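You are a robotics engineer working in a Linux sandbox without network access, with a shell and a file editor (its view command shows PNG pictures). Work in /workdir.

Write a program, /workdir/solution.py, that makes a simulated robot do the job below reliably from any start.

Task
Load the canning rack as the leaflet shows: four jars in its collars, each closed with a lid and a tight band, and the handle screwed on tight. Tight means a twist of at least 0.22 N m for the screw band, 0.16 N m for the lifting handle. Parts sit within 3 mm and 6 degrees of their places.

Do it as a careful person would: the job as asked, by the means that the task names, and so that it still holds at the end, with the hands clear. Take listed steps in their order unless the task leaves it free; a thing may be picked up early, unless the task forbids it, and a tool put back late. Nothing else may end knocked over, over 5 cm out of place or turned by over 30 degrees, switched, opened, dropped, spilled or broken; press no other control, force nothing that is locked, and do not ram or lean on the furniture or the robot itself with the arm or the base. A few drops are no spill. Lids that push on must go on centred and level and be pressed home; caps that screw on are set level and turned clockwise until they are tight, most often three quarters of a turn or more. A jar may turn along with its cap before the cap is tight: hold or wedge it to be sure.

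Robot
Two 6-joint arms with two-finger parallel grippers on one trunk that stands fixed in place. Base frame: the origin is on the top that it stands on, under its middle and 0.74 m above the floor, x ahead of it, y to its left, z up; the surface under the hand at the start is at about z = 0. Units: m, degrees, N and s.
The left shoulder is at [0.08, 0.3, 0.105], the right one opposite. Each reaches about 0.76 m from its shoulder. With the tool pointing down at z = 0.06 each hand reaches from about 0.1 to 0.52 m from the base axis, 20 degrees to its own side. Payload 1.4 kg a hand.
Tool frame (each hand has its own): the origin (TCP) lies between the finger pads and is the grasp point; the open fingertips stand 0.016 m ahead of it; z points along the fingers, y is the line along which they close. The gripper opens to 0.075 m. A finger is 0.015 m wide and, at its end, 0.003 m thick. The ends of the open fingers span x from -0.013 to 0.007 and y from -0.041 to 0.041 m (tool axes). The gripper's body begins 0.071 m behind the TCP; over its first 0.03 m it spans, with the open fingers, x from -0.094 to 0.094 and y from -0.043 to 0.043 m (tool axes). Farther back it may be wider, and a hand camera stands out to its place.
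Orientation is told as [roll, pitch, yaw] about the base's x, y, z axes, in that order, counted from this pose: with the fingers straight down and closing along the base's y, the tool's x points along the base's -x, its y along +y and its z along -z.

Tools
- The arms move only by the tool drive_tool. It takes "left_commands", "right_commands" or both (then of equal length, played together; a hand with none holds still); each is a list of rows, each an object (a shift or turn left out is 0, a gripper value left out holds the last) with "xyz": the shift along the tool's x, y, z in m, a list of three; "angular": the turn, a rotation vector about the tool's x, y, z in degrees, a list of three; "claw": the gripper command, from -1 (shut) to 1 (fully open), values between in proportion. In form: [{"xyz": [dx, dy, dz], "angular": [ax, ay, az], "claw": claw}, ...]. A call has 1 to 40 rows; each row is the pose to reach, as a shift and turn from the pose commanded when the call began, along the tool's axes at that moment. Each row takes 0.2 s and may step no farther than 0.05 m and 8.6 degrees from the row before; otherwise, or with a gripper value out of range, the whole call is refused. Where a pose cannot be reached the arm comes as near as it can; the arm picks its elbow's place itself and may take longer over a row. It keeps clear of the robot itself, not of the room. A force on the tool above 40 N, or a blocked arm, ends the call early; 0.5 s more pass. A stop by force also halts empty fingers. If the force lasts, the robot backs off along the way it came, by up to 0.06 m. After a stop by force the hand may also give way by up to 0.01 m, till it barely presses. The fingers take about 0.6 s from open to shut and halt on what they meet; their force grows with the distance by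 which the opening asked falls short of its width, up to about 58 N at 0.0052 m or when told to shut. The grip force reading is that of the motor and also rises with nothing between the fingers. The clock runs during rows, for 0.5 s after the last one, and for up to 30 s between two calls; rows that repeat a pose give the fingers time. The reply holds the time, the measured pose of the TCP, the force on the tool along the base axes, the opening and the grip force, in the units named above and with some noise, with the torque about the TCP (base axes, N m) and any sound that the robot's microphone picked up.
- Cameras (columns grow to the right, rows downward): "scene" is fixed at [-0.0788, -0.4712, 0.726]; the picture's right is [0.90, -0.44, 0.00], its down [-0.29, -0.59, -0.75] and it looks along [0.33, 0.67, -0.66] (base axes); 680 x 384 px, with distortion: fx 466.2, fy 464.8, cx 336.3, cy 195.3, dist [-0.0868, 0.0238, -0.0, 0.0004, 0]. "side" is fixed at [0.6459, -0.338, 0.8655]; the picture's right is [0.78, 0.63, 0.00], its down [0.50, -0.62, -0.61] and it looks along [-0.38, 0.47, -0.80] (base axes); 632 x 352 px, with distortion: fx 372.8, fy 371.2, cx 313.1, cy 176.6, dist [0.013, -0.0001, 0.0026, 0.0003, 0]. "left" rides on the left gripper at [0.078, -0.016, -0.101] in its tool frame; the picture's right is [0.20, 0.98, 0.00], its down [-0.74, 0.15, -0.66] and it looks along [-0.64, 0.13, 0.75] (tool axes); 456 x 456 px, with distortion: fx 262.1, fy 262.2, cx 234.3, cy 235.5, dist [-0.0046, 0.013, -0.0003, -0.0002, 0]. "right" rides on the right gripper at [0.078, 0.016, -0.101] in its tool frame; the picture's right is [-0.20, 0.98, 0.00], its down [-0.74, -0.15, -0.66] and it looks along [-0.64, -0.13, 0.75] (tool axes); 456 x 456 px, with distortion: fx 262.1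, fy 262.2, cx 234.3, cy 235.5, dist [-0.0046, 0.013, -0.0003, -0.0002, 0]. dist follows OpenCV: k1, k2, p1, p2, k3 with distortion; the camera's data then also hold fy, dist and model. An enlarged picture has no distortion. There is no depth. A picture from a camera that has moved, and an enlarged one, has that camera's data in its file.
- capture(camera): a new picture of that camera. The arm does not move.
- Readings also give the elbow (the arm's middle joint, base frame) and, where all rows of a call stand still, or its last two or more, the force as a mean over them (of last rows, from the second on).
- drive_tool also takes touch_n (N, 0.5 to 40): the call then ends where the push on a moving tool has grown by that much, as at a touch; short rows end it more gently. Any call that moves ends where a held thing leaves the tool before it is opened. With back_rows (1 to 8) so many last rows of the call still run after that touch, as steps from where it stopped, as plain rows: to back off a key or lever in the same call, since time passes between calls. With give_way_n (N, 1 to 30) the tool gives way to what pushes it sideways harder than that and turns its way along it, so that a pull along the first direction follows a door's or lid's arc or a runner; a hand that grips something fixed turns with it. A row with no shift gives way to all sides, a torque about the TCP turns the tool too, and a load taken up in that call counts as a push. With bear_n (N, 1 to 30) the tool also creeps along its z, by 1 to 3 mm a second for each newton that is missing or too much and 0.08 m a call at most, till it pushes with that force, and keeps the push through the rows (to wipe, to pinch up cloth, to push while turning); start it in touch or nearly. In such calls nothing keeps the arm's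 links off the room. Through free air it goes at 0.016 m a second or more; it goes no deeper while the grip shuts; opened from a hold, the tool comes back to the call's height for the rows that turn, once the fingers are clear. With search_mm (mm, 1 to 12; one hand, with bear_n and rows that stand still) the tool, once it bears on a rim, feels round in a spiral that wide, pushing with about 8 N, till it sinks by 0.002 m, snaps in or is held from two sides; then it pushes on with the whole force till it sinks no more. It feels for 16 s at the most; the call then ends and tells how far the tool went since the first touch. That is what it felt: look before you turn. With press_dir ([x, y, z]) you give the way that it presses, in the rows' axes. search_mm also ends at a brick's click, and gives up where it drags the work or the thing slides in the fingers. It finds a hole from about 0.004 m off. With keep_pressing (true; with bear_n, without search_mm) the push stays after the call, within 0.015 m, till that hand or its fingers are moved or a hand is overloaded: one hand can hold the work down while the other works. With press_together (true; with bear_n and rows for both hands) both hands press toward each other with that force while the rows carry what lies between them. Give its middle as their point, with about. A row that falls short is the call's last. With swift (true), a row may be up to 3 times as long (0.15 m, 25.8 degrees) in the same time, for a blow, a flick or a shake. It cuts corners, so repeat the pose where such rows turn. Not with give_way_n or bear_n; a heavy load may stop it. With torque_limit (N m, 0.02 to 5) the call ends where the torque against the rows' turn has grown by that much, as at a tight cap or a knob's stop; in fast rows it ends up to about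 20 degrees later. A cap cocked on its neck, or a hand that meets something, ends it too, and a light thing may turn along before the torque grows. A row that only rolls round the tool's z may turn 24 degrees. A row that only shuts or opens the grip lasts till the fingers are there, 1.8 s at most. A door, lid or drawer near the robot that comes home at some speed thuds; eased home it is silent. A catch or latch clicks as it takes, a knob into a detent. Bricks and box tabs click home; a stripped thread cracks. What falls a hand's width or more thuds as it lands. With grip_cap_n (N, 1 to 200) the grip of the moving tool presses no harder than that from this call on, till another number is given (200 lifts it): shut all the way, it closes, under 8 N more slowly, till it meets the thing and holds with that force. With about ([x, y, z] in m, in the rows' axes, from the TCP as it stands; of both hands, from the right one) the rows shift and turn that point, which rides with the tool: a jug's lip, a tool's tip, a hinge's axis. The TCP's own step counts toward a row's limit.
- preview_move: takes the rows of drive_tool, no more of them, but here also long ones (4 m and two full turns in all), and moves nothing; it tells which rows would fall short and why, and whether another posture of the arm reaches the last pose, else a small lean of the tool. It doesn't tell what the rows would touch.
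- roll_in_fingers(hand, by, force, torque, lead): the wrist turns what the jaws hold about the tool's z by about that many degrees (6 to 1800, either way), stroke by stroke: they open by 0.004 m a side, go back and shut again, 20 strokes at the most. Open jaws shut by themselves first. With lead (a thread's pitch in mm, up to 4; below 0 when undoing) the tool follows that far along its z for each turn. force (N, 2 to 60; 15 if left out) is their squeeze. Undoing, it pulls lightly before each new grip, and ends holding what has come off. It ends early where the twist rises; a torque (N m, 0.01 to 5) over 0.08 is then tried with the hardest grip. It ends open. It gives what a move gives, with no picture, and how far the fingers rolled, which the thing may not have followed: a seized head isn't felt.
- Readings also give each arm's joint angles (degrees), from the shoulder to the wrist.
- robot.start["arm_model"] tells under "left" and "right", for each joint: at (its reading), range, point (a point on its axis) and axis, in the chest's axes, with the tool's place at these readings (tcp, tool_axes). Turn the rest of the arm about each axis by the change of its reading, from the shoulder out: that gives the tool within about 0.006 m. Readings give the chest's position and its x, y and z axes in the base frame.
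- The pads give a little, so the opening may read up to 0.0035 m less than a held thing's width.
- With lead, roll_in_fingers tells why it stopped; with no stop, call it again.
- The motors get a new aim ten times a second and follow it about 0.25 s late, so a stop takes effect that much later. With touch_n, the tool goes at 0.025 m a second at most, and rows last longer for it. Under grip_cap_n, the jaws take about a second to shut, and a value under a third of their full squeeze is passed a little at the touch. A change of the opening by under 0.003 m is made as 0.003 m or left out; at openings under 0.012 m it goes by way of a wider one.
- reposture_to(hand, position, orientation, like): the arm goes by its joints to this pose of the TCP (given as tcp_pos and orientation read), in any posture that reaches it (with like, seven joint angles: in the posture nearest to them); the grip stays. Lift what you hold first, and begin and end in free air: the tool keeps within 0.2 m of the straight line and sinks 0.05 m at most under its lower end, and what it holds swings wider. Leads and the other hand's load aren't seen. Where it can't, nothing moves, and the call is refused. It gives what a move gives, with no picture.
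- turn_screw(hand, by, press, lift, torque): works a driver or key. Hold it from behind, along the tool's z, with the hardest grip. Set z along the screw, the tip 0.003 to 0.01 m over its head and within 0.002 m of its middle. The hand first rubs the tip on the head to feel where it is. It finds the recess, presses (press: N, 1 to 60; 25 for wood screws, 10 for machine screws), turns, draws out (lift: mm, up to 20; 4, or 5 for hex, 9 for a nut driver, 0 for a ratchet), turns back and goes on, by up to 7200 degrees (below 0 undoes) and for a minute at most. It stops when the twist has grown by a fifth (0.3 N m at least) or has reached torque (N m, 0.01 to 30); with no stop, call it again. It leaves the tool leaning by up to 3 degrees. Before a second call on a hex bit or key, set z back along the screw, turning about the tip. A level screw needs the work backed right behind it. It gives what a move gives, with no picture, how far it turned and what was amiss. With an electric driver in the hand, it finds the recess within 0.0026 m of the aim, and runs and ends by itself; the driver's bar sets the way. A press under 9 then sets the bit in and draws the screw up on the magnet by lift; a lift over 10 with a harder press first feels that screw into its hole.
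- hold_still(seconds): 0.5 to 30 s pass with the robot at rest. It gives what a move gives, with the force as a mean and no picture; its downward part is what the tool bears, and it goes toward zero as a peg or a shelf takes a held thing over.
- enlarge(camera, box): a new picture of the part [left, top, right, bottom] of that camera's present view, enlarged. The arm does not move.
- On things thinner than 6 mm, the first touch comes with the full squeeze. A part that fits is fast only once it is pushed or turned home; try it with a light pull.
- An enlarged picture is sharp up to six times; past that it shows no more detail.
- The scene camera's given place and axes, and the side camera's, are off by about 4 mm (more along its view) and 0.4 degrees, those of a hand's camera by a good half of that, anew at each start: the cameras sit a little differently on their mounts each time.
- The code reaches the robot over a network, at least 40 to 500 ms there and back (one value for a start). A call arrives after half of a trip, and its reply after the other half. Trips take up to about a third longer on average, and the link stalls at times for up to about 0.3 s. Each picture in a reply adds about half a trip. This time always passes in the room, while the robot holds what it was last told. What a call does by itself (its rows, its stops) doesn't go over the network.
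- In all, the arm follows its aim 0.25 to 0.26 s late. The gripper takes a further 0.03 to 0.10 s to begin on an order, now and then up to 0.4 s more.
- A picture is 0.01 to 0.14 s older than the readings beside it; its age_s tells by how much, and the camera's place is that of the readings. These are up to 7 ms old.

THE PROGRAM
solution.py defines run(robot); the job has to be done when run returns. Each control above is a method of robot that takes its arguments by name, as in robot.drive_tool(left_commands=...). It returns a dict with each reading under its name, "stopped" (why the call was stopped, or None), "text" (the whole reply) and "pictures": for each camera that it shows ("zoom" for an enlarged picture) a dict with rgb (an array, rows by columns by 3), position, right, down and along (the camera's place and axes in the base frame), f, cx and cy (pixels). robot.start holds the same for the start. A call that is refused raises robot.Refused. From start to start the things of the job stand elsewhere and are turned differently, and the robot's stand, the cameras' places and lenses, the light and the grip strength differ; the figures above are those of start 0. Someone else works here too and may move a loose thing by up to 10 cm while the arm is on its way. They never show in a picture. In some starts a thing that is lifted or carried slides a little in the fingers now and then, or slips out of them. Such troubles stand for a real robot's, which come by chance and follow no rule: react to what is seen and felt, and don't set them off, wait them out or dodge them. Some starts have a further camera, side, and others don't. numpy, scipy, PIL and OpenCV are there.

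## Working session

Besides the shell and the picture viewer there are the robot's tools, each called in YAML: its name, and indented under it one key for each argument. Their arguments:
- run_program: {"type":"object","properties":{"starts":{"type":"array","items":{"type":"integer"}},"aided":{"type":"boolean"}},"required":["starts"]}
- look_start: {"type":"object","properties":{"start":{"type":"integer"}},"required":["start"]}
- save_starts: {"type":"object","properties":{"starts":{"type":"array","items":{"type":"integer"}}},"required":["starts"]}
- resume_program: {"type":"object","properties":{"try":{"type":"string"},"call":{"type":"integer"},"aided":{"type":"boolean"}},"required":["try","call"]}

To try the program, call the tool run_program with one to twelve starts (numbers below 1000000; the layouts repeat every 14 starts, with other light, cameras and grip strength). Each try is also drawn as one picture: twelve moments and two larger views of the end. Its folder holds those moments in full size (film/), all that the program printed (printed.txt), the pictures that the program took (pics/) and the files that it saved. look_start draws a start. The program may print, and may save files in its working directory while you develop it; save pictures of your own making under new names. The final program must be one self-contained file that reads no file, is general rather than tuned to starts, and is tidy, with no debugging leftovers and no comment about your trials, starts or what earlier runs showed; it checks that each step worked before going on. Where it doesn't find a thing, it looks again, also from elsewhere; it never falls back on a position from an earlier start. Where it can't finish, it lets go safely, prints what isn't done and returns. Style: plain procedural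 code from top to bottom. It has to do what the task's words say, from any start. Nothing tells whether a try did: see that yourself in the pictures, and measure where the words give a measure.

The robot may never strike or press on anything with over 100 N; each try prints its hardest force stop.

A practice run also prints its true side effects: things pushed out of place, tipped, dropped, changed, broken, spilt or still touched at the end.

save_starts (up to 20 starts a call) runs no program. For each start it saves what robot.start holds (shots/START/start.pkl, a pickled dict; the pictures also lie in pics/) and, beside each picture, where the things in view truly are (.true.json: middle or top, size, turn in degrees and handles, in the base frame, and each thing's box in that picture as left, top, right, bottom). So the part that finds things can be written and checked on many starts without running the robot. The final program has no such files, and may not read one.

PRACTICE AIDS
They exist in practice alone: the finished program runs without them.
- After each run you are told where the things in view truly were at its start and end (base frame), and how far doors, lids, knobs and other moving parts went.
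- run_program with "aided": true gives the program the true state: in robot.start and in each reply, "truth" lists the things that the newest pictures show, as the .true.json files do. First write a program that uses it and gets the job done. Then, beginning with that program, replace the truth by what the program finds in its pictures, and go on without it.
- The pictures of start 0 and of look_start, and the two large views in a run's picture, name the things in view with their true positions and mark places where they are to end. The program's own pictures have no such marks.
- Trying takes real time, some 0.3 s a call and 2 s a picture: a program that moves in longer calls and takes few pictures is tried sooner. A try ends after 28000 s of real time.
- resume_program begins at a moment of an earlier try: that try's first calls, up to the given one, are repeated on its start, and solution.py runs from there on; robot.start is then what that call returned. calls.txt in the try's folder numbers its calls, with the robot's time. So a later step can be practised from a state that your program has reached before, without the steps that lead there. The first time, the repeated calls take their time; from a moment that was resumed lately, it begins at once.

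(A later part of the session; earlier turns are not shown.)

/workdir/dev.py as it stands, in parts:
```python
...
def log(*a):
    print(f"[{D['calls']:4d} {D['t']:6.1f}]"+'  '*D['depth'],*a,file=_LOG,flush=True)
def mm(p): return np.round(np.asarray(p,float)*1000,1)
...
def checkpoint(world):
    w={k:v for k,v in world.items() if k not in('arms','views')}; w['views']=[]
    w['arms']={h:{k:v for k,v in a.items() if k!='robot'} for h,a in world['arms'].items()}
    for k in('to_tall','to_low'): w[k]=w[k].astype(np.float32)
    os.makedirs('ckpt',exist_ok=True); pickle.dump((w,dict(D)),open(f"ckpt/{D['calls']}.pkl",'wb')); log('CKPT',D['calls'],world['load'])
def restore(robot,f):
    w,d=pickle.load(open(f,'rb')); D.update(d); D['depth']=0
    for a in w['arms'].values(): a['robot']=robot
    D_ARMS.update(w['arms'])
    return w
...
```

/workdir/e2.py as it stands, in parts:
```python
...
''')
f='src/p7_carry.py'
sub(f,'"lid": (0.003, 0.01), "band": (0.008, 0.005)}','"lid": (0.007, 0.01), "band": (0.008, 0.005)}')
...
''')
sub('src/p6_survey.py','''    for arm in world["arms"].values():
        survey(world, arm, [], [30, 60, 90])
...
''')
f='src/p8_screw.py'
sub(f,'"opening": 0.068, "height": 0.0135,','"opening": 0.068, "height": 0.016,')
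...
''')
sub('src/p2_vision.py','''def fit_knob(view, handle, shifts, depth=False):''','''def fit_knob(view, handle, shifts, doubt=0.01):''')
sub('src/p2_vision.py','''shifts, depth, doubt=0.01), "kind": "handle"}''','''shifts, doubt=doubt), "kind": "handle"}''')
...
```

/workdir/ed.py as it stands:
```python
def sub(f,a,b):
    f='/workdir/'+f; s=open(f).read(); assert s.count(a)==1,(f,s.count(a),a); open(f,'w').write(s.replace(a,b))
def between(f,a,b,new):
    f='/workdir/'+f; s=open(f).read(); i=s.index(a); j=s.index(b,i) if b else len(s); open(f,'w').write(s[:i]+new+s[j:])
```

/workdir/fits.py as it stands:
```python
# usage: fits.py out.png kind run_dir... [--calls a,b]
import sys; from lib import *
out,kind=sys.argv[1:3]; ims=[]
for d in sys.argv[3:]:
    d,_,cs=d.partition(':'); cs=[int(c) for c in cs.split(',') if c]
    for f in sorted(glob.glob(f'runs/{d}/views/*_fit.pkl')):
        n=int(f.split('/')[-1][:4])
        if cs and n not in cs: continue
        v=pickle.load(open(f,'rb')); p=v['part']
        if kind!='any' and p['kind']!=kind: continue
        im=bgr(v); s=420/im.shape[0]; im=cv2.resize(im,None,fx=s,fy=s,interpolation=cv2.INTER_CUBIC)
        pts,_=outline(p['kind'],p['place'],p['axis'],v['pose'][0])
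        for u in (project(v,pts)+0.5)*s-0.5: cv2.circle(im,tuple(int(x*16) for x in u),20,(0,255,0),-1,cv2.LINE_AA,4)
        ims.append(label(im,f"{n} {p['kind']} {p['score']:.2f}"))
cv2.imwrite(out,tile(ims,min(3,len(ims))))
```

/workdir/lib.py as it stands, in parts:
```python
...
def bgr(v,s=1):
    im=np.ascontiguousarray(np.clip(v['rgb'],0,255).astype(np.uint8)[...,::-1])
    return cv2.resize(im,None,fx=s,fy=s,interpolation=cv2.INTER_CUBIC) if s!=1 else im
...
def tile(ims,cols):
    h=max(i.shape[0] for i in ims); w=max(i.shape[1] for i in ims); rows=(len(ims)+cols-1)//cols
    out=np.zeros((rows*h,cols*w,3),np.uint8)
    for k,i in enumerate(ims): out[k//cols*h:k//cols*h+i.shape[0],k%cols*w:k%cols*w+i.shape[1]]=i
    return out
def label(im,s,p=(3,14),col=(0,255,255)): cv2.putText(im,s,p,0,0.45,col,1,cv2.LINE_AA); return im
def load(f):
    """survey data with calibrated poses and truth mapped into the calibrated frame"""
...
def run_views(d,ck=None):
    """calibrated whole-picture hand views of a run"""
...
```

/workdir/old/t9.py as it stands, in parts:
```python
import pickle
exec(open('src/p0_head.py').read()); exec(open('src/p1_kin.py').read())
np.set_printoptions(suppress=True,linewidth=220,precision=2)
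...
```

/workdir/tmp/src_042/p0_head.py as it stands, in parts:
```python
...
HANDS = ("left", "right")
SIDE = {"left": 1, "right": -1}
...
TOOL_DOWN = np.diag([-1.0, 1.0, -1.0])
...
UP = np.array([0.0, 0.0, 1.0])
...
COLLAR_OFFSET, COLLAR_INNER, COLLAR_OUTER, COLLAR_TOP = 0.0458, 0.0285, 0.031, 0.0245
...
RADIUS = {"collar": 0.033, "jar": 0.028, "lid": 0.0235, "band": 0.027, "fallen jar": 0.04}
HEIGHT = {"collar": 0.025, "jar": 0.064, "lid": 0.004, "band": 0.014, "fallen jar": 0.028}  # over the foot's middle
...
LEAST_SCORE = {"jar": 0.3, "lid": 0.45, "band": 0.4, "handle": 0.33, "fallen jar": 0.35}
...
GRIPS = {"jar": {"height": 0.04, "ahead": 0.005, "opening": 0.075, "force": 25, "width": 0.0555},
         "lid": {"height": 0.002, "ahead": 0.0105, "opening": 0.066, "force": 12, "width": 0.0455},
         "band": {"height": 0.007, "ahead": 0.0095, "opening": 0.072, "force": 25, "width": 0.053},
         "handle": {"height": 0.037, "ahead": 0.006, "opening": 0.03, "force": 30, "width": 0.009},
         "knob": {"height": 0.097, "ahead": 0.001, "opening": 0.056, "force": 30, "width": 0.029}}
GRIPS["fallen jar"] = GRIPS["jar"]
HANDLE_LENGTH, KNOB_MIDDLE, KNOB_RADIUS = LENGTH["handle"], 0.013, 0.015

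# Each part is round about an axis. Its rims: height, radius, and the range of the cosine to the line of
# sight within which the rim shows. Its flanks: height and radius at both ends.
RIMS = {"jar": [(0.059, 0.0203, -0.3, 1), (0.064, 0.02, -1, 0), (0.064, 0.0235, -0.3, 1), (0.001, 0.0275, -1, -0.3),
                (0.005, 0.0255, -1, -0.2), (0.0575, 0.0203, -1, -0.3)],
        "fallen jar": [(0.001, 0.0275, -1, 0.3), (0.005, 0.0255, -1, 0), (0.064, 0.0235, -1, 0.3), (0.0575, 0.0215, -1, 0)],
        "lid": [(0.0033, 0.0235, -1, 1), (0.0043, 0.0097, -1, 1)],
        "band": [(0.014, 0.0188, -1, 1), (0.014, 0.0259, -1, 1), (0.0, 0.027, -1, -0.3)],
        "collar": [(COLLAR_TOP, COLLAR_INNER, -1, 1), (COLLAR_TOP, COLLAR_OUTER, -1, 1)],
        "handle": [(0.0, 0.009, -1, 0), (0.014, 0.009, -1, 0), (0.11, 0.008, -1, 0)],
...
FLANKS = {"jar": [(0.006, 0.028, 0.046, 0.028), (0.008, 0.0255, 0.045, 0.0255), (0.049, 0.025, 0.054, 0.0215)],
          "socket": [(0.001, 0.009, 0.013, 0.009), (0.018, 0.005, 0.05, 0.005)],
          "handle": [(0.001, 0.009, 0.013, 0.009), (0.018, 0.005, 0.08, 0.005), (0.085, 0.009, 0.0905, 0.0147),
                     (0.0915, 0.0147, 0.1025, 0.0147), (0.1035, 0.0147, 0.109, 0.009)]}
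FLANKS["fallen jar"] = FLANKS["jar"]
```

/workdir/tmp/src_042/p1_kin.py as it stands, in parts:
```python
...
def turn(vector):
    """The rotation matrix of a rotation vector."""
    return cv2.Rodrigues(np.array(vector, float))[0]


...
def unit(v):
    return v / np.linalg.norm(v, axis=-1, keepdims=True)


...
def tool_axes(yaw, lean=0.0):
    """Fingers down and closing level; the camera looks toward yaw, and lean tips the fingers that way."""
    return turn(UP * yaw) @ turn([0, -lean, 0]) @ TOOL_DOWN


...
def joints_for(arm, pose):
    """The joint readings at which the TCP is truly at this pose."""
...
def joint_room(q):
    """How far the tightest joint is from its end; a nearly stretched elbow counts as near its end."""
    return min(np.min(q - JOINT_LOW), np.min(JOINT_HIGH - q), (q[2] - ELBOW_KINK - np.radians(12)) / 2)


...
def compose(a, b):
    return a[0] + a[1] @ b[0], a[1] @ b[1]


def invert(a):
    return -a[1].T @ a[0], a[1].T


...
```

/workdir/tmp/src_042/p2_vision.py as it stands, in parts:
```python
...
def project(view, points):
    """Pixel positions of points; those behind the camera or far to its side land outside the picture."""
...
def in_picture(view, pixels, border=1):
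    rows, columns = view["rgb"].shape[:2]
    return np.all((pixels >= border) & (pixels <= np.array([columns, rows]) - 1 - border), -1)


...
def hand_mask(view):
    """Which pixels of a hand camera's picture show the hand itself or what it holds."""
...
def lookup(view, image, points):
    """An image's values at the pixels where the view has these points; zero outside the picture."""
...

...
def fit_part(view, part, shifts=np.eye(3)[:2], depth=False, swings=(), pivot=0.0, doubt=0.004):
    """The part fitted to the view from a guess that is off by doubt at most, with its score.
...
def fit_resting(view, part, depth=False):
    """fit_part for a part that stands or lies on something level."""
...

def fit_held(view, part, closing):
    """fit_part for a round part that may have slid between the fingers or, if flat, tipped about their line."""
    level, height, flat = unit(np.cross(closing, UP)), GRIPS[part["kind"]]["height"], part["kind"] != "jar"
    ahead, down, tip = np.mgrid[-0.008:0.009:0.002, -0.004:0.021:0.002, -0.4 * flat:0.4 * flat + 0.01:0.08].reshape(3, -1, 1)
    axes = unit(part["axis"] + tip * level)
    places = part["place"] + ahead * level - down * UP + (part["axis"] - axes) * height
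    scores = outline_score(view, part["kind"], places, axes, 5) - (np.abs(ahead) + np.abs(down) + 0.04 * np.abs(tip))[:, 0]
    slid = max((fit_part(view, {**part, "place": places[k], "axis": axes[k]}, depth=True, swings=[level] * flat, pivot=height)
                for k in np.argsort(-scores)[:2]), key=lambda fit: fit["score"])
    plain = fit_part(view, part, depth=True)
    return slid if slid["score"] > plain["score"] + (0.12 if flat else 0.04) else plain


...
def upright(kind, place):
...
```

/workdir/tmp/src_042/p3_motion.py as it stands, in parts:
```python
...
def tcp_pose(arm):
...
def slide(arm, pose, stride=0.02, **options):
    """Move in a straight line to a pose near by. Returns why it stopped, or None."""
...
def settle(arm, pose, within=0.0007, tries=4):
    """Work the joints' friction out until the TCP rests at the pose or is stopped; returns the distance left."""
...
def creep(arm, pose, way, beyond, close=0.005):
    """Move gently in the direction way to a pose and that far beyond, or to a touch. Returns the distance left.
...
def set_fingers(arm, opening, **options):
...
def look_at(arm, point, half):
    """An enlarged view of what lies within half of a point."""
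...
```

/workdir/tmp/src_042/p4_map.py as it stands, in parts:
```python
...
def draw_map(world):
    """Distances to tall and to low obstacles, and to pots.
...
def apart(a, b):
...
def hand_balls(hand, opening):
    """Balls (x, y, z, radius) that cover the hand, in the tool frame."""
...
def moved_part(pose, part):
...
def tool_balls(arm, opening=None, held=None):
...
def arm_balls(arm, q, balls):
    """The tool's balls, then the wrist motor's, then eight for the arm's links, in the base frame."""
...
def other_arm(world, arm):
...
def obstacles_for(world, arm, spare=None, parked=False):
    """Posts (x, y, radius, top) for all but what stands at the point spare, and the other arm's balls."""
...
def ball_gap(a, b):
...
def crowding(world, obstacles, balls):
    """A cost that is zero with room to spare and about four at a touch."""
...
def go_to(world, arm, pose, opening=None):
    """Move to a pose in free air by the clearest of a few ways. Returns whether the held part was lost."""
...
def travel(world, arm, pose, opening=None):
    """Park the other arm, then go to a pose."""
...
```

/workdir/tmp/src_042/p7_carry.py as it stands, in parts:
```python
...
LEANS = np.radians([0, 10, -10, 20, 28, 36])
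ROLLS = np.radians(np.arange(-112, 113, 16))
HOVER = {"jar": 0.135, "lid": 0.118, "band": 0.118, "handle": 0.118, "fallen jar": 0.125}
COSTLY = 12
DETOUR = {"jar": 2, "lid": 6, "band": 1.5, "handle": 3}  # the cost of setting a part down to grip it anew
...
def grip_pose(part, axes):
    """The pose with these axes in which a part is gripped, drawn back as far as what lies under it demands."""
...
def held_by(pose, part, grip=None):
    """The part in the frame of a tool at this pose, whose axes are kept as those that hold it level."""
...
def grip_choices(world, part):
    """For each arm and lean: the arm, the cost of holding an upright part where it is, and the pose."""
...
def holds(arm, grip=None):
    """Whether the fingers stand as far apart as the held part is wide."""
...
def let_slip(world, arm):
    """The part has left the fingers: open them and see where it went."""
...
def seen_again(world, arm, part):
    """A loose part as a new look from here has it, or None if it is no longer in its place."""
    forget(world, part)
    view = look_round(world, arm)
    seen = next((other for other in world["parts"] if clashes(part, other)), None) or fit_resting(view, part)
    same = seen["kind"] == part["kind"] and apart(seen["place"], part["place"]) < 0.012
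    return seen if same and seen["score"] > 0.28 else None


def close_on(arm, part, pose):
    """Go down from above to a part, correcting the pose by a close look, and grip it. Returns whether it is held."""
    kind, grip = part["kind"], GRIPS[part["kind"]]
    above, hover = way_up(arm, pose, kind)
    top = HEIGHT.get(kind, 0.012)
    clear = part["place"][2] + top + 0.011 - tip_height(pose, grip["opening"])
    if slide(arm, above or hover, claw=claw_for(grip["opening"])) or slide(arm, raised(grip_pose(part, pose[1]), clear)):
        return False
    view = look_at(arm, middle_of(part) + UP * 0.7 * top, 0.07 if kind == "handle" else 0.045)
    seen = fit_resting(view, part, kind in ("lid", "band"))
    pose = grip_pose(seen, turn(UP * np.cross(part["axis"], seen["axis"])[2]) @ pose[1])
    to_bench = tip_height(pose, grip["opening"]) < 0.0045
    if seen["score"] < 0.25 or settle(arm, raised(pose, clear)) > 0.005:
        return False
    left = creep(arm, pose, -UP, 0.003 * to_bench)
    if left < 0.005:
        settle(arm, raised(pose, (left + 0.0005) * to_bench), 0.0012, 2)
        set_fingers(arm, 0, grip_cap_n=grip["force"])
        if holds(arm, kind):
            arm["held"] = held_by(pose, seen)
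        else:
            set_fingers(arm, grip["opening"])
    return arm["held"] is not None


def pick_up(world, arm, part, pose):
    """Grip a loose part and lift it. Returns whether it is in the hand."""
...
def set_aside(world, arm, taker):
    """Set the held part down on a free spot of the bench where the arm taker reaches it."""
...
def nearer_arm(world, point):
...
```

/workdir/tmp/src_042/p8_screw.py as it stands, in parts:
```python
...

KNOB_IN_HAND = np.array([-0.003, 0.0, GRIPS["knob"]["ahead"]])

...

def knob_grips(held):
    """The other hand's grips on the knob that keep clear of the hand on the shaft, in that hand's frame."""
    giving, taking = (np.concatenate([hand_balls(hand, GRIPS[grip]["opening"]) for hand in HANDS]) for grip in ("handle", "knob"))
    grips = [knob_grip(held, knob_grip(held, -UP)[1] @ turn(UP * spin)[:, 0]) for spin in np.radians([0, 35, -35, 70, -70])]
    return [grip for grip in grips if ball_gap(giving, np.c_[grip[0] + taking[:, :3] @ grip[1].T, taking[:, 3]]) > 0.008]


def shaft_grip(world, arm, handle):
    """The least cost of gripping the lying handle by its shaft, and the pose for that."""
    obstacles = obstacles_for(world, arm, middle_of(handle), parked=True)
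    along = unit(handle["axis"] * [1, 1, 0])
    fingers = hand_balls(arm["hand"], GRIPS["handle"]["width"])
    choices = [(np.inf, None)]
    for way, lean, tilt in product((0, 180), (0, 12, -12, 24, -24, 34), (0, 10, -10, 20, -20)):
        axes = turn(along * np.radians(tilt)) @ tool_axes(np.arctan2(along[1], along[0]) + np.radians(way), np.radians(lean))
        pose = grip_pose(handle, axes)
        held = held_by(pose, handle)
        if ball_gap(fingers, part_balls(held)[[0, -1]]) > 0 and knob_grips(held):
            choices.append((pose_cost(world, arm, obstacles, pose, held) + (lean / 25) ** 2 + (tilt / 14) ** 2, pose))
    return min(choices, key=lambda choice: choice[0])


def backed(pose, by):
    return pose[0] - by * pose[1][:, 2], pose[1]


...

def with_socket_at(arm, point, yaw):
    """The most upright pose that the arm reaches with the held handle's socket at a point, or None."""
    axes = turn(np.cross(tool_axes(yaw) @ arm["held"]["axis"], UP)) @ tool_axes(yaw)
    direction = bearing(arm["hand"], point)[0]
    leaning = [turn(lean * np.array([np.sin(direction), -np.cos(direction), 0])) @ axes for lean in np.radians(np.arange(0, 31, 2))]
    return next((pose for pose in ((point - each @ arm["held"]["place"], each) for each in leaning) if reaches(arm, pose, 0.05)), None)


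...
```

```bash
cd /workdir; python3 - <<'E'
from lib import *
w,D,vs=run_views('042_start38')
p=np.array([0.157,-0.115,0.007]); ims=[]
for v in vs:
    n=int(v['name'].split(':')[1].split('_')[0])
    if n<745: continue
    u=project(v,p)
    if in_picture(v,u,30) and lookup(v,~hand_mask(v),p[None])[0]:
        d=np.linalg.norm(p-v['pose'][0]); h=int(262*0.06/d); x,y=u.astype(int)
        im=cv2.copyMakeBorder(bgr(v),100,100,100,100,0)[y+100-h:y+100+h,x+100-h:x+100+h]
        ims.append(label(cv2.resize(im,(300,300),interpolation=cv2.INTER_CUBIC),v['name']+f' {d:.2f}'))
ims=ims[:8]
import os
L=sorted(glob.glob('runs/030_start5/pics/*.png'),key=lambda f:int(f.split('/')[-1].split('_')[0]))
print([f.split('/')[-1] for f in L if 340<int(f.split('/')[-1].split('_')[0])<520])
cv2.imwrite('tmp/a.png',tile(ims,4))
E
grep -n "" runs/030_start5/log.txt | awk -F'[][]' '{split($2,a," "); if (a[1]>=315 && a[1]<=350) print}' | cut -c1-200
```

```text
['343_left.png', '346_zoom.png', '355_left.png', '356_zoom.png', '358_left.png', '360_left.png', '363_left.png', '364_zoom.png', '366_left.png', '368_left.png', '369_zoom.png', '372_left.png', '374_left.png', '377_zoom.png', '386_left.png', '387_zoom.png', '389_left.png', '391_left.png', '393_left.png', '394_zoom.png', '396_left.png', '398_left.png', '401_left.png', '402_zoom.png', '404_left.png', '406_left.png', '408_left.png', '409_zoom.png', '411_left.png', '413_left.png', '422_left.png', '424_left.png', '427_zoom.png', '437_left.png', '438_zoom.png', '441_left.png', '443_left.png', '445_left.png', '446_zoom.png', '448_left.png', '450_left.png', '452_left.png', '453_zoom.png', '455_left.png', '457_left.png', '460_left.png', '461_zoom.png', '463_left.png', '465_left.png', '476_left.png', '478_left.png', '481_zoom.png', '491_left.png',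 '492_zoom.png', '494_left.png', '496_left.png', '497_zoom.png', '500_left.png', '504_right.png', '506_right.png', '509_zoom.png', '517_right.png', '518_zoom.png']
152:[ 315  523.4]   track_rack [170.7 -79.9   0. ] [-3.6 -1.4]
153:[ 316  523.4]   fit jar@[111.6 -60.4   4. ] sc 0.21 err [-0.7 -3.9  0. ] tilt 0 yaw 178.0 moved [ 2.2 -1.4  0. ]
154:[ 316  523.4]   find_rack_again
155:[ 320  531.9]     track_rack [174.7 -79.4   0. ] [ 0.4 -0.9]
156:[ 320  531.9]   rack [174.7 -79.4   0. ]
157:[ 322  538.6]   track_rack [173.  -79.3   0. ] [-1.3 -0.7]
158:[ 323  538.6]   fit jar@[112.6 -55.    4. ] sc 0.24 err [0.3 1.6 0. ] tilt 0 yaw 178.0 moved [-0.1  0.6  0. ]
159:[ 323  538.6]   find_rack_again
160:[ 324  541.2]        STOP drive_tool {} stopped in row 5 (left hand): the held thing left the tool; the commanded pose is now the measured one
161:[ 325  541.2]     track_rack [172.  -79.6   0. ] [-2.4 -1.1]
162:[ 325  541.2]   rack [172.  -79.6   0. ]
163:[ 327  545.5]   track_rack [172.7 -78.5   0. ] [-1.6  0.1]
164:[ 328  545.5]   fit jar@[110.7 -54.6   4. ] sc 0.26 err [-1.6  1.9  0. ] tilt 0 yaw 178.0 moved [-1.5  0.8  0. ]
165:[ 328  545.5]   let_slip l [ 134.6 -101.5  124. ] q [-73.  32.  63.  85.   1. -87.] lean 0 F [-0.8, 5.6, -1.0] M [-0.04, -0.02, -0.02] w 0.0 g 30.7
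166:[ 331  551.2] put_in_slot False
167:[ 331  551.2] CKPT 331 ['jar', 'jar', 'jar', 'jar']
168:[ 331  551.2] errand lid [164.7 169.   24. ] l [164.7 169.   33. ] q [-45. -10. 135.  55.   1. -25.] lean 0 slot 1 cpu 4.2
169:[ 336  563.1]   fit lid@[163.2 168.8  25.2] sc 0.75 err [-1.1 -0.6  1.2] tilt 0 yaw -105.0 moved [-1.  -0.   1.2]
170:[ 342  572.0] pick_up True l [164.8 169.9 117.1] q [-44. -14. 118.  76.   1. -24.] lean 0 F [-0.5, 0.8, -1.2] M [-0.03, -0.02, 0.0] w 0.0459 g 14.4
171:[ 344  575.3]   track_rack [172.3 -80.    0. ] [-2.  -1.4]
172:[ 345  575.3]   fit jar@[109.1 -59.4   4. ] sc 0.19 err [-3.3 -2.9  0. ] tilt 0 yaw 178.0 moved [-2.8 -2.5  0. ]
173:[ 345  575.3]   find_rack_again
174:[ 349  583.1]     track_rack [174.1 -79.5   0. ] [-0.2 -0.9]
175:[ 349  583.1]   rack [174.1 -79.5   0. ]
```

View /workdir/tmp/a.png

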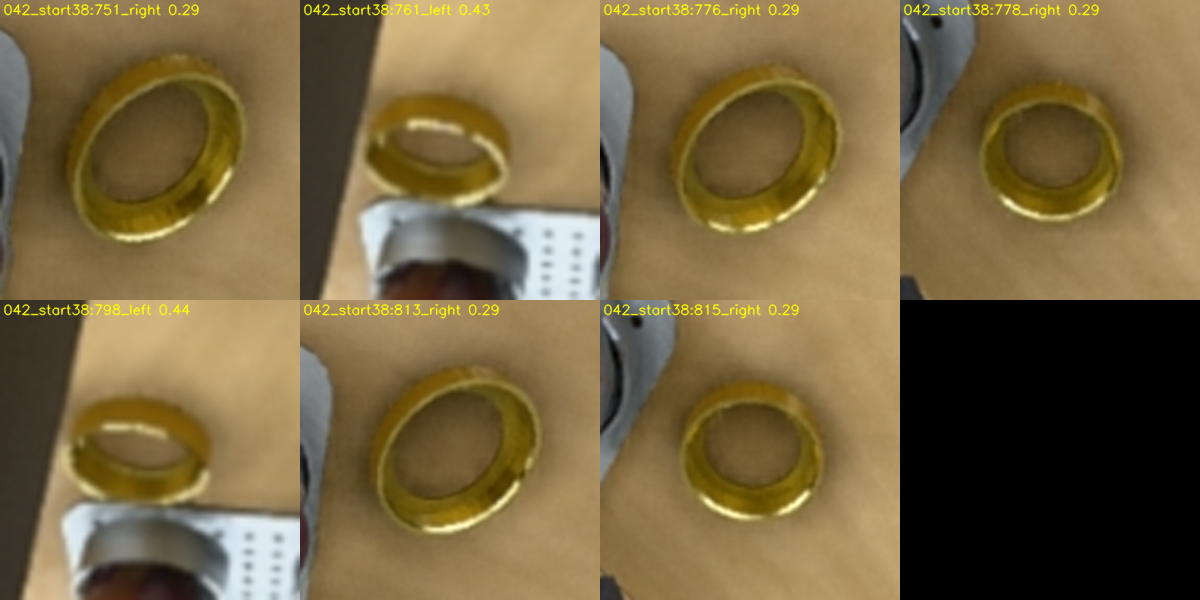

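```bash
cd /workdir; python3 - <<'E'
from ed import *
s=open('src/p8_screw.py').read()
i=s.index('KNOB_IN_HAND = '); j=s.index('def with_socket_at')
old=s[i:j]
shaft=old[old.index('def shaft_grip'):old.index('def backed')]
s=s[:i].rstrip('\n')+'\n\n'+shaft.replace('knob_grips(held)','end_grips(held)')+s[j:]
open('src/p8_screw.py','w').write(s)
new='''

# ---------------------------------------------------------------- passing a part from hand to hand

def end_of(part):
    """The name of the grip that holds a part by its upper end."""
    return "knob" if part["kind"] == "handle" else part["kind"]


def end_grip(part, toward):
    """The pose whose fingers lie along a part's axis and hold its upper end, with the camera on the side toward."""
    grip = GRIPS[end_of(part)]
    y = unit(np.cross(-part["axis"], toward))
    axes = np.stack([np.cross(y, -part["axis"]), y, -part["axis"]], 1)
    return part["place"] + part["axis"] * grip["height"] - axes @ [-0.003, 0, min(grip["ahead"], 0.007)], axes


def end_grips(held):
    """The other hand's grips on a held part's upper end that keep clear of the holding hand, in that hand's frame."""
    giving, taking = (np.concatenate([hand_balls(hand, GRIPS[grip]["opening"]) for hand in HANDS])
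                      for grip in (held["grip"], end_of(held)))
    toward, spins = (-UP, [0, 35, -35, 70, -70]) if held["kind"] == "handle" else ([0, 1, 0], [0, 180])
    grips = [end_grip(held, end_grip(held, toward)[1] @ turn(UP * spin)[:, 0]) for spin in np.radians(spins)]
    return [grip for grip in grips if ball_gap(giving, np.c_[grip[0] + taking[:, :3] @ grip[1].T, taking[:, 3]]) > 0.008]


def backed(pose, by):
    return pose[0] - by * pose[1][:, 2], pose[1]


def meeting(world, giver, taker):
    """The two hands' poses for passing a part, where both arms have the most room."""
    grips = end_grips(giver["held"])
    balls = hand_balls(taker["hand"], GRIPS[end_of(giver["held"])]["opening"])
    choices = []
    for x, y, z, heading, lean, twist, first in product((0.22, 0.3, 0.38), (-0.07, 0, 0.07), (0.2, 0.26), (30, 55, 80, 105),
                                                        (35, 55, 75, 95), range(60, 301, 30), grips[:1]):
        axes = tool_axes(-SIDE[taker["hand"]] * np.radians(heading), np.radians(lean)) @ turn(UP * np.radians(twist))
        pose = compose((np.array([x, y, z]), axes), invert(first))
        room = joint_room(joints_for(giver, pose))
        for grip in grips * bool(room > 0.1):
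            choices.append((min(room, joint_room(joints_for(taker, compose(pose, grip)))), pose, compose(pose, grip)))
    obstacles = [obstacles_for(world, arm, parked=True) for arm in (giver, taker)]

    def cost(choice):
        joints = [[joints_for(arm, backed(pose, by)) for by in (0, 0.06)] for arm, pose in zip((giver, taker), choice[1:])]
        giving, taking = arm_balls(giver, joints[0][0], tool_balls(giver)), arm_balls(taker, joints[1][0], balls)
        links = min(ball_gap(giving[-9:], taking), ball_gap(giving, taking[-9:]))
        lowest = min((each[:-8, 2] - each[:-8, 3]).min() for each in (giving, taking))
        return (crowding(world, obstacles[0], giving) + crowding(world, obstacles[1], taking) + 100 * max(0.03 - links, 0)
                + 100 * max(0.1 - lowest, 0) + 10 * max(0.4 - min(map(joint_room, joints[0] + joints[1])), 0))

    best = min(sorted(choices, key=lambda choice: -choice[0])[:80], key=cost, default=None)
    if best is None or cost(best) > 6:
        raise RuntimeError(f"the hands have no room to pass the {giver['held']['kind']}")
    return best[1:]


def hand_over(world, giver, taker):
    """Pass the held part to the other hand, which takes its upper end. Returns whether that hand has it."""
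    poses, end = meeting(world, giver, taker), end_of(giver["held"])
    grip = GRIPS[end]
    short = grip["opening"] / 2 + 0.007
    travel(world, giver, poses[0])
    for _ in range(3):
        if not holds(giver):
            break
        part = moved_part(tcp_pose(giver), giver["held"])
        pose = end_grip(part, poses[1][1][:, 0])
        go_to(world, taker, backed(pose, short + 0.025), grip["opening"])
        slide(taker, backed(pose, short))
        view = look_at(taker, part["place"] + grip["height"] * part["axis"], 0.045)
        seen = fit_part(view, {**part, "kind": end}, pose[1].T[:2], depth=end != "knob", doubt=0.01)
        part = {**seen, "kind": part["kind"]} if seen["score"] > 0.25 else part
        pose = end_grip(part, pose[1][:, 0])
        settle(taker, backed(pose, short))
        if creep(taker, pose, pose[1][:, 2], 0) < 0.006:
            settle(taker, pose, 0.001, 2)
            set_fingers(taker, 0, grip_cap_n=grip["force"])
        if holds(taker, end):
            set_fingers(giver, GRIPS[giver["held"]["grip"]]["opening"] + 0.01)
            giver["held"], taker["held"] = None, {**held_by(pose, part, end), "level": TOOL_DOWN}
            slide(giver, backed(tcp_pose(giver), 0.06))
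            return True
        set_fingers(taker, grip["opening"])
        slide(taker, backed(pose, short + 0.025))
    set_down_anywhere(world, giver, giver)
    return False


def turn_over(world, giver):
    """Pass a part that was picked up upside down to the other hand, which sets it down the right way up."""
    held, taker = giver["held"], other_arm(world, giver)
    kind = held["kind"].split()[-1]
    giver["held"] = {**held, "kind": kind, "place": held["place"] + held["axis"] * HEIGHT[kind], "axis": -held["axis"]}
    if hand_over(world, giver, taker):
        set_aside(world, taker, nearer_arm(world, world["rack"][0]))
'''
open('src/p7b_pass.py','w').write(new)
E
ls src; sed -n 1,108p src/p1_kin.py | grep -n "def \|^#"
```

```text
p0_head.py
p1_kin.py
p2_vision.py
p3_motion.py
p4_map.py
p5_calib.py
p6_survey.py
p7_carry.py
p7b_pass.py
p8_screw.py
p9_run.py
2:# ---------------------------------------------------------------- geometry and kinematics
4:def turn(vector):
9:def turn_between(a, b):
14:def unit(v):
18:def wrap(angle):
22:def at_height(point, z):
26:def tool_axes(yaw, lean=0.0):
31:def arm_base(hand):
35:def bearing(hand, point):
41:def forward(hand, q):
51:def inverse(hand, pose):
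67:def true_pose(hand, errors, read):
74:def joints_for(arm, pose):
83:def joint_room(q):
88:def camera_mount(hand, errors):
97:def compose(a, b):
101:def invert(a):
105:def read_pose(reply, hand):
```

```bash
cd /workdir; python3 --version; python3 - <<'E'
from ed import *
f='src/p7b_pass.py'
between(f,'def end_of','def end_grip(','''def righted(part):
    """A part that may be upside down, told by its own foot and axis."""
    if not part["kind"].startswith("upturned"):
        return part
    kind = TURNED[part["kind"]]
    return {**part, "kind": kind, "place": part["place"] + part["axis"] * HEIGHT[kind], "axis": -part["axis"]}


def end_of(part):
    """The name of the grip that holds a part by its upper end."""
    return "knob" if part["kind"] == "handle" else part["kind"]


''')
sub(f,'''    grips = end_grips(giver["held"])
    balls = hand_balls(taker["hand"], GRIPS[end_of(giver["held"])]["opening"])
''','''    held = righted(giver["held"])
    grips, balls = end_grips(held), hand_balls(taker["hand"], GRIPS[end_of(held)]["opening"])
''')
sub(f,'''pass the {giver['held']['kind']}")''','''pass the {held['kind']}")''')
between(f,'def hand_over',None,'''def hand_over(world, giver, taker):
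    """Pass the held part to the other hand, which takes its upper end. Returns whether that hand has it."""
    poses, end = meeting(world, giver, taker), end_of(righted(giver["held"]))
    grip = GRIPS[end]
    travel(world, giver, poses[0])
    for _ in range(3):
        if not holds(giver):
            let_slip(world, giver)
            return False
        part = righted(moved_part(tcp_pose(giver), giver["held"]))
        pose = end_grip(part, poses[1][1][:, 0])
        go_to(world, taker, backed(pose, 0.07), grip["opening"])
        slide(taker, backed(pose, 0.042))
        view = look_at(taker, part["place"] + grip["height"] * part["axis"], 0.045)
        seen = fit_part(view, {**part, "kind": end}, pose[1].T[:2], depth=end != "knob", doubt=0.01)
        part = {**seen, "kind": part["kind"]} if seen["score"] > 0.25 else part
        pose = end_grip(part, pose[1][:, 0])
        settle(taker, backed(pose, 0.042))
        if creep(taker, pose, pose[1][:, 2], 0) < 0.006:
            settle(taker, pose, 0.001, 2)
            set_fingers(taker, 0, grip_cap_n=grip["force"])
        if holds(taker, end):
            set_fingers(giver, GRIPS[giver["held"]["grip"]]["opening"] + 0.01)
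            giver["held"], taker["held"] = None, {**held_by(pose, part, end), "level": TOOL_DOWN}
            slide(giver, backed(tcp_pose(giver), 0.06))
            return True
        set_fingers(taker, grip["opening"])
        slide(taker, backed(pose, 0.07))
    set_aside(world, giver, giver)
    return False


def turn_over(world, giver):
    """Pass a part that was picked up upside down to the other hand, which sets it down the right way up."""
    taker = other_arm(world, giver)
    if hand_over(world, giver, taker):
        set_aside(world, taker, nearer_arm(world, world["rack"][0]))
''')
f='src/p0_head.py'
sub(f,'''GRIPS["fallen jar"] = GRIPS["jar"]
''','''GRIPS["fallen jar"] = GRIPS["jar"]
HOVER = {"jar": 0.135, "lid": 0.118, "band": 0.118, "handle": 0.118, "fallen jar": 0.125}  # the TCP's height above it

# A part that has slipped from the fingers may land upside down.
TURNED = {}
for name in ("jar", "lid", "band"):
    TURNED[name], TURNED["upturned " + name] = "upturned " + name, name
    for table in (RADIUS, HEIGHT, LEAST_SCORE, GRIPS, HOVER):
        table["upturned " + name] = table[name]
''')
sub(f,'''        "collar": [(COLLAR_TOP''','''        "upturned jar": [(0.059, 0.0255, -1, 1), (0.064, 0.0278, -0.3, 1), (0.0, 0.0235, -1, -0.6)],
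        "upturned lid": [(0.003, 0.0235, -1, 1)],
        "upturned band": [(0.014, 0.027, -1, 1), (0.014, 0.0245, -1, 1), (0.0, 0.0188, 0, 1), (0.001, 0.027, -1, -0.3)],
        "collar": [(COLLAR_TOP''')
sub(f,'''FLANKS["fallen jar"] = FLANKS["jar"]
''','''FLANKS["fallen jar"] = FLANKS["jar"]
FLANKS["upturned jar"] = [(0.018, 0.028, 0.058, 0.028)]
''')
g='src/p7_carry.py' if 'HOVER = ' in open('src/p7_carry.py').read() else 'src/p6_survey.py'
print(g)
sub(g,'''HOVER = {"jar": 0.135, "lid": 0.118, "band": 0.118, "handle": 0.118, "fallen jar": 0.125}
''','')
E
cat > t84.py <<'E'
from lib import *
import time
w,D=pickle.load(open('runs/042_start38/ckpt/107.pkl','rb')); draw_map(w)
for kind in('jar','lid','band'):
  for h in HANDS:
    for lean in (0,20,36):
        g=w['arms'][h]; t=other_arm(w,g); p=upright('upturned '+kind,[0.3,0,0]); pose=grip_pose(p,tool_axes(0,np.radians(lean)))
        g['held']=held_by(pose,p); t0=time.time()
        try:
            a,b=meeting(w,g,t); print(kind,h,lean,len(end_grips(righted(g['held']))),a[0],np.degrees(joints_for(g,a)).round(),np.degrees(joints_for(t,b)).round(),round(time.time()-t0,1))
        except Exception as e: print(kind,h,lean,len(end_grips(righted(g['held']))),e)
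        g['held']=None
E
python3 t84.py
```

```text
Python 3.13.15
src/p7_carry.py
jar left 0 2 [ 0.305 -0.044  0.259] [-38. -10. 132. -22.  63.  98.] [ 17. -23. 146. -40. -61.  11.] 1.0
jar left 20 2 [0.306 0.095 0.205] [ -9.  -5. 123.  40.  67. -81.] [ 38.   9. 136. -59. -40.  66.] 0.9
jar left 36 2 [0.305 0.094 0.206] [-12. -14. 122.  42.  49. -89.] [ 38.   9. 136. -59. -40.  66.] 0.9
jar right 0 2 [ 0.296 -0.096  0.261] [ 11. -26. 134.  -3. -62.  21.] [-39.   1. 131. -56.  66.  47.] 0.9
jar right 20 2 [ 0.382 -0.026  0.261] [ 17.   7. 108.  10. -60.  90.] [-24.   2. 125. -48.  57. -39.] 1.1
jar right 36 2 [ 0.38  -0.095  0.261] [  8.  -5. 113.  22. -51.  82.] [-34.   9. 117. -45.  47. -37.] 1.0
lid left 0 2 [ 0.304 -0.049  0.259] [-39. -10. 131. -23.  62.  97.] [ 17. -23. 146. -40. -61.  11.] 1.0
lid left 20 2 [0.304 0.091 0.208] [ -9.  -6. 124.  39.  66. -82.] [ 38.   9. 136. -59. -40.  66.] 1.0
lid left 36 2 [0.301 0.091 0.213] [-13. -15. 122.  43.  49. -90.] [ 38.   9. 136. -59. -40.  66.] 1.0
lid right 0 2 [ 0.297 -0.091  0.26 ] [ 12. -26. 134.  -4. -61.  22.] [-39.   1. 131. -56.  66.  47.] 1.1
lid right 20 2 [ 0.378 -0.023  0.262] [ 18.   6. 108.  10. -59.  90.] [-24.   2. 125. -48.  57. -39.] 1.0
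lid right 36 2 [ 0.373 -0.093  0.265] [  9.  -7. 114.  23. -51.  83.] [-34.   9. 117. -45.  47. -37.] 1.2
band left 0 2 [ 0.303 -0.054  0.258] [-39.  -9. 131. -23.  61.  97.] [ 17. -23. 146. -40. -61.  11.] 1.1
band left 20 2 [0.304 0.087 0.206] [-10.  -6. 125.  36.  66. -85.] [ 38.   9. 136. -59. -40.  66.] 0.9
band left 36 2 [0.302 0.086 0.209] [-14. -15. 123.  41.  48. -92.] [ 38.   9. 136. -59. -40.  66.] 0.9
band right 0 2 [ 0.298 -0.087  0.26 ] [ 13. -25. 133.  -4. -60.  22.] [-39.   1. 131. -56.  66.  47.] 1.0
band right 20 2 [ 0.378 -0.018  0.261] [ 19.   6. 108.   9. -58.  91.] [-24.   2. 125. -48.  57. -39.] 1.0
band right 36 2 [ 0.375 -0.088  0.263] [ 10.  -7. 114.  21. -50.  84.] [-34.   9. 117. -45.  47. -37.] 0.9
```

```bash
cd /workdir; python3 - <<'E'
from ed import *
f='src/p7_carry.py'
sub(f,'''    same = seen["kind"] == part["kind"] and apart(seen["place"], part["place"]) < 0.012
''','''    same = seen["kind"] in (part["kind"], TURNED.get(part["kind"])) and apart(seen["place"], part["place"]) < 0.012
''')
sub(f,'''    seen = fit_resting(view, part, kind in ("lid", "band"))
''','''    seen = fit_either_way_up(view, part)
''')
sub('src/p2_vision.py','''def fit_held(''','''def fit_either_way_up(view, part):
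    """fit_resting for a part seen from close by, which may prove to be the other way up or, if flat, to lie higher."""
    kind = part["kind"]
    fits = [fit_resting(view, {**part, "kind": each}, depth) for each in (kind, TURNED.get(kind)) if each
            for depth in (False, True)[:1 + kind.endswith(("lid", "band"))]]
    return max(fits, key=lambda fit: fit["score"] * (0.85 if fit["kind"].startswith("upturned") else 1))


def fit_held(''')
E
cat > exp.py <<'E'
def main(robot):
    w=restore(robot,'/workdir/runs/042_start38/ckpt/107.pkl'); draw_map(w); D['notes']=True
    def flip(part):
        ch=grip_choices(w,part); lean=np.tile((LEANS/np.radians(20))**2+0.3*(LEANS!=0),2)
        arm,cost,pose=ch[np.argmin(lean+[c[1] for c in ch])]
        if pick_up(w,arm,part,pose):
            log('held as',arm['held']['kind'])
            arm['held']['kind']='upturned '+arm['held']['kind'].split()[-1]
            turn_over(w,arm)
            log([(t['name'][:3],t['centre'],t['tilt']) for t in D['truth'] if t['name'][:3] in('sea','scr','cur')])
    def near(kind,p): return min((x for x in w['parts'] if x['kind']==kind),key=lambda x:apart(x['place'],p))
    flip(near('jar',[0.39,-0.345,0]))
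    flip(near('lid',[0.3,-0.57,0]))
    flip(near('band',[0.14,-0.55,0]))
    for t in [t for t in w['parts']]: log(t['kind'],mm(t['place']),t['merit'])
    checkpoint(w)
E
./mk.sh exp.py; grep -n "^ *10[5-9]" runs/042_start38/calls.txt | head
```

```text
105:105 230.5 s drive_tool
106:106 232.5 s drive_tool
107:107 233.2 s capture
108:108 243.6 s drive_tool
109:109 244.1 s capture
```

resume_program:
  try: "042_start38"
  call: 107
  aided: true

```text
start 38: the program ran to its end; ended at 475 s after 99 calls; force stops 0; side effects: none; picture: runs/043_start38/film.png
truly, at the start (base frame, m): canning rack middle [0.246, -0.21, 0.012], turned -154.0 degrees; currant jelly jar middle [0.448, -0.111, 0.032], turned -121.0 degrees; sealing lid middle [0.323, 0.091, 0.026], turned -112.0 degrees; currant jelly jar middle [0.167, 0.043, 0.032], turned 127.0 degrees; sealing lid middle [0.292, 0.013, 0.026], turned -112.0 degrees; currant jelly jar middle [0.308, -0.469, 0.032], turned 15.0 degrees; sealing lid middle [0.294, -0.571, 0.026], turned -95.0 degrees; currant jelly jar middle [0.205, -0.776, 0.032], turned 83.0 degrees; sealing lid middle [0.286, -0.654, 0.026], turned -95.0 degrees; lifting handle middle [0.283, -0.756, 0.012], turned -111.0 degrees; screw band middle [0.076, -0.121, 0.007], turned -116.0 degrees; screw band middle [0.433, -0.312, 0.007], turned -27.0 degrees; screw band middle [0.131, -0.555, 0.007], turned 111.0 degrees; screw band middle [0.521, -0.59, 0.007], turned 15.0 degrees; handle stand middle [0.44, -0.465, 0.011], turned -90.0 degrees; stoneware crock middle [0.585, 0.2, 0.076], turned -90.0 degrees
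truly, at the end (base frame, m): canning rack middle [0.246, -0.21, 0.012], turned -154.0 degrees; currant jelly jar middle [0.448, -0.111, 0.032], turned -121.0 degrees; sealing lid middle [0.323, 0.091, 0.026], turned -112.0 degrees; currant jelly jar middle [0.167, 0.043, 0.032], turned 127.0 degrees; sealing lid middle [0.292, 0.013, 0.026], turned -112.0 degrees; currant jelly jar middle [0.184, -0.07, 0.032], turned -49.0 degrees; sealing lid middle [0.117, 0.145, 0.002], turned 142.0 degrees; currant jelly jar middle [0.205, -0.776, 0.032], turned 83.0 degrees; sealing lid middle [0.286, -0.654, 0.026], turned -95.0 degrees; lifting handle middle [0.283, -0.756, 0.012], turned -111.0 degrees; screw band middle [0.076, -0.121, 0.007], turned -116.0 degrees; screw band middle [0.433, -0.312, 0.007], turned -27.0 degrees; screw band middle [0.346, -0.061, 0.007], turned 99.0 degrees; screw band middle [0.521, -0.59, 0.007], turned 15.0 degrees; lid stand middle [0.307, 0.052, 0.012], turned -112.0 degrees; lid stand middle [0.29, -0.612, 0.012], turned -95.0 degrees
```

```bash
cd /workdir; cut -c1-330 runs/043_start38/log.txt; python3 fits.py tmp/a.png any 043_start38
```

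```text
[ 112  242.6]   fit jar@[ 385.4 -348.5    0. ] sc 0.32 err [-0.5 -4.9  0. ] tilt 180 yaw -82.0 moved [-1.9 -2.2  0. ]
[ 112  242.6]   fit upturned jar@[ 386.4 -343.1    0. ] sc 0.57 moved [-0.9  3.2  0. ]
[ 118  255.7] pick_up True r [ 387.  -342.9  132.7] q [-13.  19.  81.  83.   2.  59.] lean 0 F [-1.3, 0.3, -3.5] M [0.03, 0.01, -0.01] w 0.0549 g 21.3
[ 118  255.7] held as upturned jar
[ 118  255.7]   meeting ('r [295.8 -95.8 260.8] q [ 11. -26. 134.  -3. -62.  21.] lean 85', 'l [305.  -71.6 257. ] q [-39.   1. 131. -56.  66.  47.] lean 95') cpu 1.0
[ 122  270.6]   fit jar@[ 290.2 -117.8  261.8] sc 0.46 ax [0.264, 0.959, -0.104] err [-0.2 -3.5  0.4] tilt 96 yaw -9.0 moved [ 0.5 -4.6  0.4]
[ 127  282.3] hand_over True l [305.5 -75.7 251.4] q [-40.   3. 131. -58.  65.  46.] lean 95 F [1.1, 0.3, 0.5] M [-0.04, -0.12, 0.03] w 0.0549 g 23.9
[ 127  282.3] CKPT 127 ['collar', 'collar', 'collar', 'collar']
[ 127  282.3] set_aside
[ 130  294.9]   lower to l [192.6 -68.5  45. ] q [-77.  30.  84.  65.   1.  73.] lean 0
[ 136  304.9]   left -0.9 l [192.9 -67.2  44.1] q [-77.  30.  84.  65.   1.  73.] lean 0 F [-0.7, -1.2, 2.4] M [0.12, 0.09, 0.02] w 0.0549 g 24.1
[ 139  309.2] [('cur', [0.448, -0.111, 0.032], 0), ('sea', [0.323, 0.091, 0.026], 0), ('cur', [0.167, 0.043, 0.032], 0), ('sea', [0.292, 0.013, 0.026], 0), ('cur', [0.184, -0.07, 0.032], 0), ('sea', [0.294, -0.571, 0.026], 0), ('cur', [0.205, -0.776, 0.032], 0), ('sea', [0.286, -0.654, 0.026], 0), ('scr', [0.076, -0.121, 0.007],
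[ 145  326.0]   fit lid@[ 301.3 -566.6   24. ] sc 0.75 err [ 1.4  2.  -0. ] tilt 0 yaw -95.0 moved [ 1.4 -0.1  0. ]
[ 145  326.0]   fit lid@[ 301.4 -566.7   23.7] sc 0.75 err [ 1.5  1.9 -0.3] tilt 0 yaw -95.0 moved [ 1.5 -0.2 -0.3]
[ 145  326.0]   fit upturned lid@[ 301.3 -566.7   24. ] sc 0.88 moved [ 1.4 -0.2  0. ]
[ 145  326.0]   fit upturned lid@[ 301.3 -566.7   24. ] sc 0.88 moved [ 1.4 -0.2  0. ]
[ 152  339.7] pick_up True r [ 300.6 -566.   117. ] q [-47.  31.  67.  85.   2.   2.] lean 0 F [-0.9, -0.3, -1.2] M [-0.01, -0.04, 0.02] w 0.0461 g 8.3
[ 152  339.7] held as lid
[ 152  339.7]   meeting ('r [298.  -87.6 260. ] q [ 13. -25. 133.  -4. -60.  22.] lean 85', 'l [305.  -71.6 257. ] q [-39.   1. 131. -56.  66.  47.] lean 95') cpu 1.1
[ 156  354.4]   fit lid@[299.3 -86.3 258.9] sc 0.45 ax [0.258, 0.962, -0.087] err [-1.1 -4.7  1.7] tilt 84 yaw -13.0 moved [-1.4 -4.7 -1.1]
[ 162  367.4] hand_over True l [305.1 -77.8 256.3] q [-40.   2. 130. -56.  65.  47.] lean 95 F [-0.7, 0.0, 0.7] M [-0.01, 0.0, 0.0] w 0.0458 g 11.1
[ 162  367.4] CKPT 162 ['collar', 'collar', 'collar', 'collar']
[ 162  367.4] set_aside
[ 165  381.4]   lower to l [117.  145.3   9. ] q [-59. -13. 143.  49.   1. -55.] lean 0
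[ 172  393.3]   left 8.0 l [115.9 146.   17. ] q [-59. -14. 141.  52.   1. -54.] lean 1 F [0.4, 1.1, 0.9] M [-0.06, -0.01, 0.01] w 0.0458 g 10.6
[ 175  397.5] [('cur', [0.448, -0.111, 0.032], 0), ('sea', [0.323, 0.091, 0.026], 0), ('cur', [0.167, 0.043, 0.032], 0), ('sea', [0.292, 0.013, 0.026], 0), ('cur', [0.184, -0.07, 0.032], 0), ('sea', [0.117, 0.145, 0.002], 180), ('cur', [0.205, -0.776, 0.032], 0), ('sea', [0.286, -0.654, 0.026], 0), ('scr', [0.076, -0.121, 0.007]
[ 181  410.9]   fit band@[ 139.2 -552.     0. ] sc 0.63 err [2.3 0.6 0. ] tilt 0 yaw 111.0 moved [ 0.4 -1.   0. ]
[ 181  410.9]   fit band@[ 139.3 -553.    -1.9] sc 0.85 err [ 2.4 -0.4 -1.9] tilt 0 yaw 111.0 moved [ 0.5 -1.9 -1.9]
[ 181  410.9]   fit upturned band@[ 139.8 -550.6    0. ] sc 0.31 moved [1.1 0.4 0. ]
[ 181  410.9]   fit upturned band@[ 139.4 -552.7   -2.9] sc 0.39 moved [ 0.6 -1.7 -2.9]
[ 188  425.2] pick_up True r [ 139.4 -553.7  117. ] q [-71.   8.  97.  77.   3.   3.] lean 0 F [-0.5, -0.7, -1.6] M [-0.01, -0.02, 0.01] w 0.053 g 22.1
[ 188  425.2] held as band
[ 188  425.2]   meeting ('r [298.2 -86.7 259.9] q [ 13. -25. 133.  -4. -60.  22.] lean 85', 'l [305.  -71.6 257. ] q [-39.   1. 131. -56.  66.  47.] lean 95') cpu 0.9
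[ 192  440.4]   fit band@[294.3 -88.4 261.2] sc 0.35 ax [0.255, 0.963, -0.085] err [-2.8 -4.1  1.6] tilt 85 yaw 177.0 moved [-2.1 -3.9  0.8]
[ 197  451.7] hand_over True l [301.  -76.3 259. ] q [-40.   0. 131. -54.  64.  48.] lean 95 F [0.6, 0.6, 0.1] M [-0.01, 0.02, 0.01] w 0.0529 g 22.7
[ 197  451.7] CKPT 197 ['collar', 'collar', 'collar', 'collar']
[ 197  451.7] set_aside
[ 200  463.9]   lower to l [352.9 -59.1  14. ] q [-57.  42.  71.  65.   1. 106.] lean 0
[ 203  470.1]   left 2.1 l [352.8 -58.1  16.1] q [-57.  42.  71.  66.   1. 106.] lean 0 F [1.9, -2.7, 2.2] M [0.07, 0.05, 0.03] w 0.0529 g 22.6
[ 206  474.3] [('cur', [0.448, -0.111, 0.032], 0), ('sea', [0.323, 0.091, 0.026], 0), ('cur', [0.167, 0.043, 0.032], 0), ('sea', [0.292, 0.013, 0.026], 0), ('cur', [0.184, -0.07, 0.032], 0), ('sea', [0.117, 0.145, 0.002], 180), ('cur', [0.205, -0.776, 0.032], 0), ('sea', [0.286, -0.654, 0.026], 0), ('scr', [0.076, -0.121, 0.007]
[ 206  474.3] lid [294.8  17.1  24. ] 0.7882567167745819
[ 206  474.3] lid [325.5  94.5  24. ] 0.7160390659679909
[ 206  474.3] jar [ 453.8 -108.7    0. ] 0.4093188033570328
[ 206  474.3] jar [173.1  44.5   0. ] 0.6696190018914938
[ 206  474.3] band [ 524.1 -587.2    0. ] 0.5510370869703654
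[ 206  474.3] lid [ 293.4 -649.3   24. ] 0.638222110919804
[ 206  474.3] handle [ 236.9 -736.1    9.2] 0.4501301691104102
[ 206  474.3] jar [ 213.1 -772.6    0. ] 0.35555844393057356
[ 206  474.3] band [ 438.6 -308.5    0. ] 0.804483052498819
[ 206  474.3] jar [188.8 -67.8   0. ] 0.6733334024734626
[ 206  474.3] band [  79.9 -118.     0. ] 0.7947321791419515
[ 206  474.3] lid [118.8 145.8   0. ] 0
[ 206  474.3] band [351.3 -55.9   0. ] 0.5080603974154452
[ 206  474.3] CKPT 206 ['collar', 'collar', 'collar', 'collar']
[ 206  474.3] END
```

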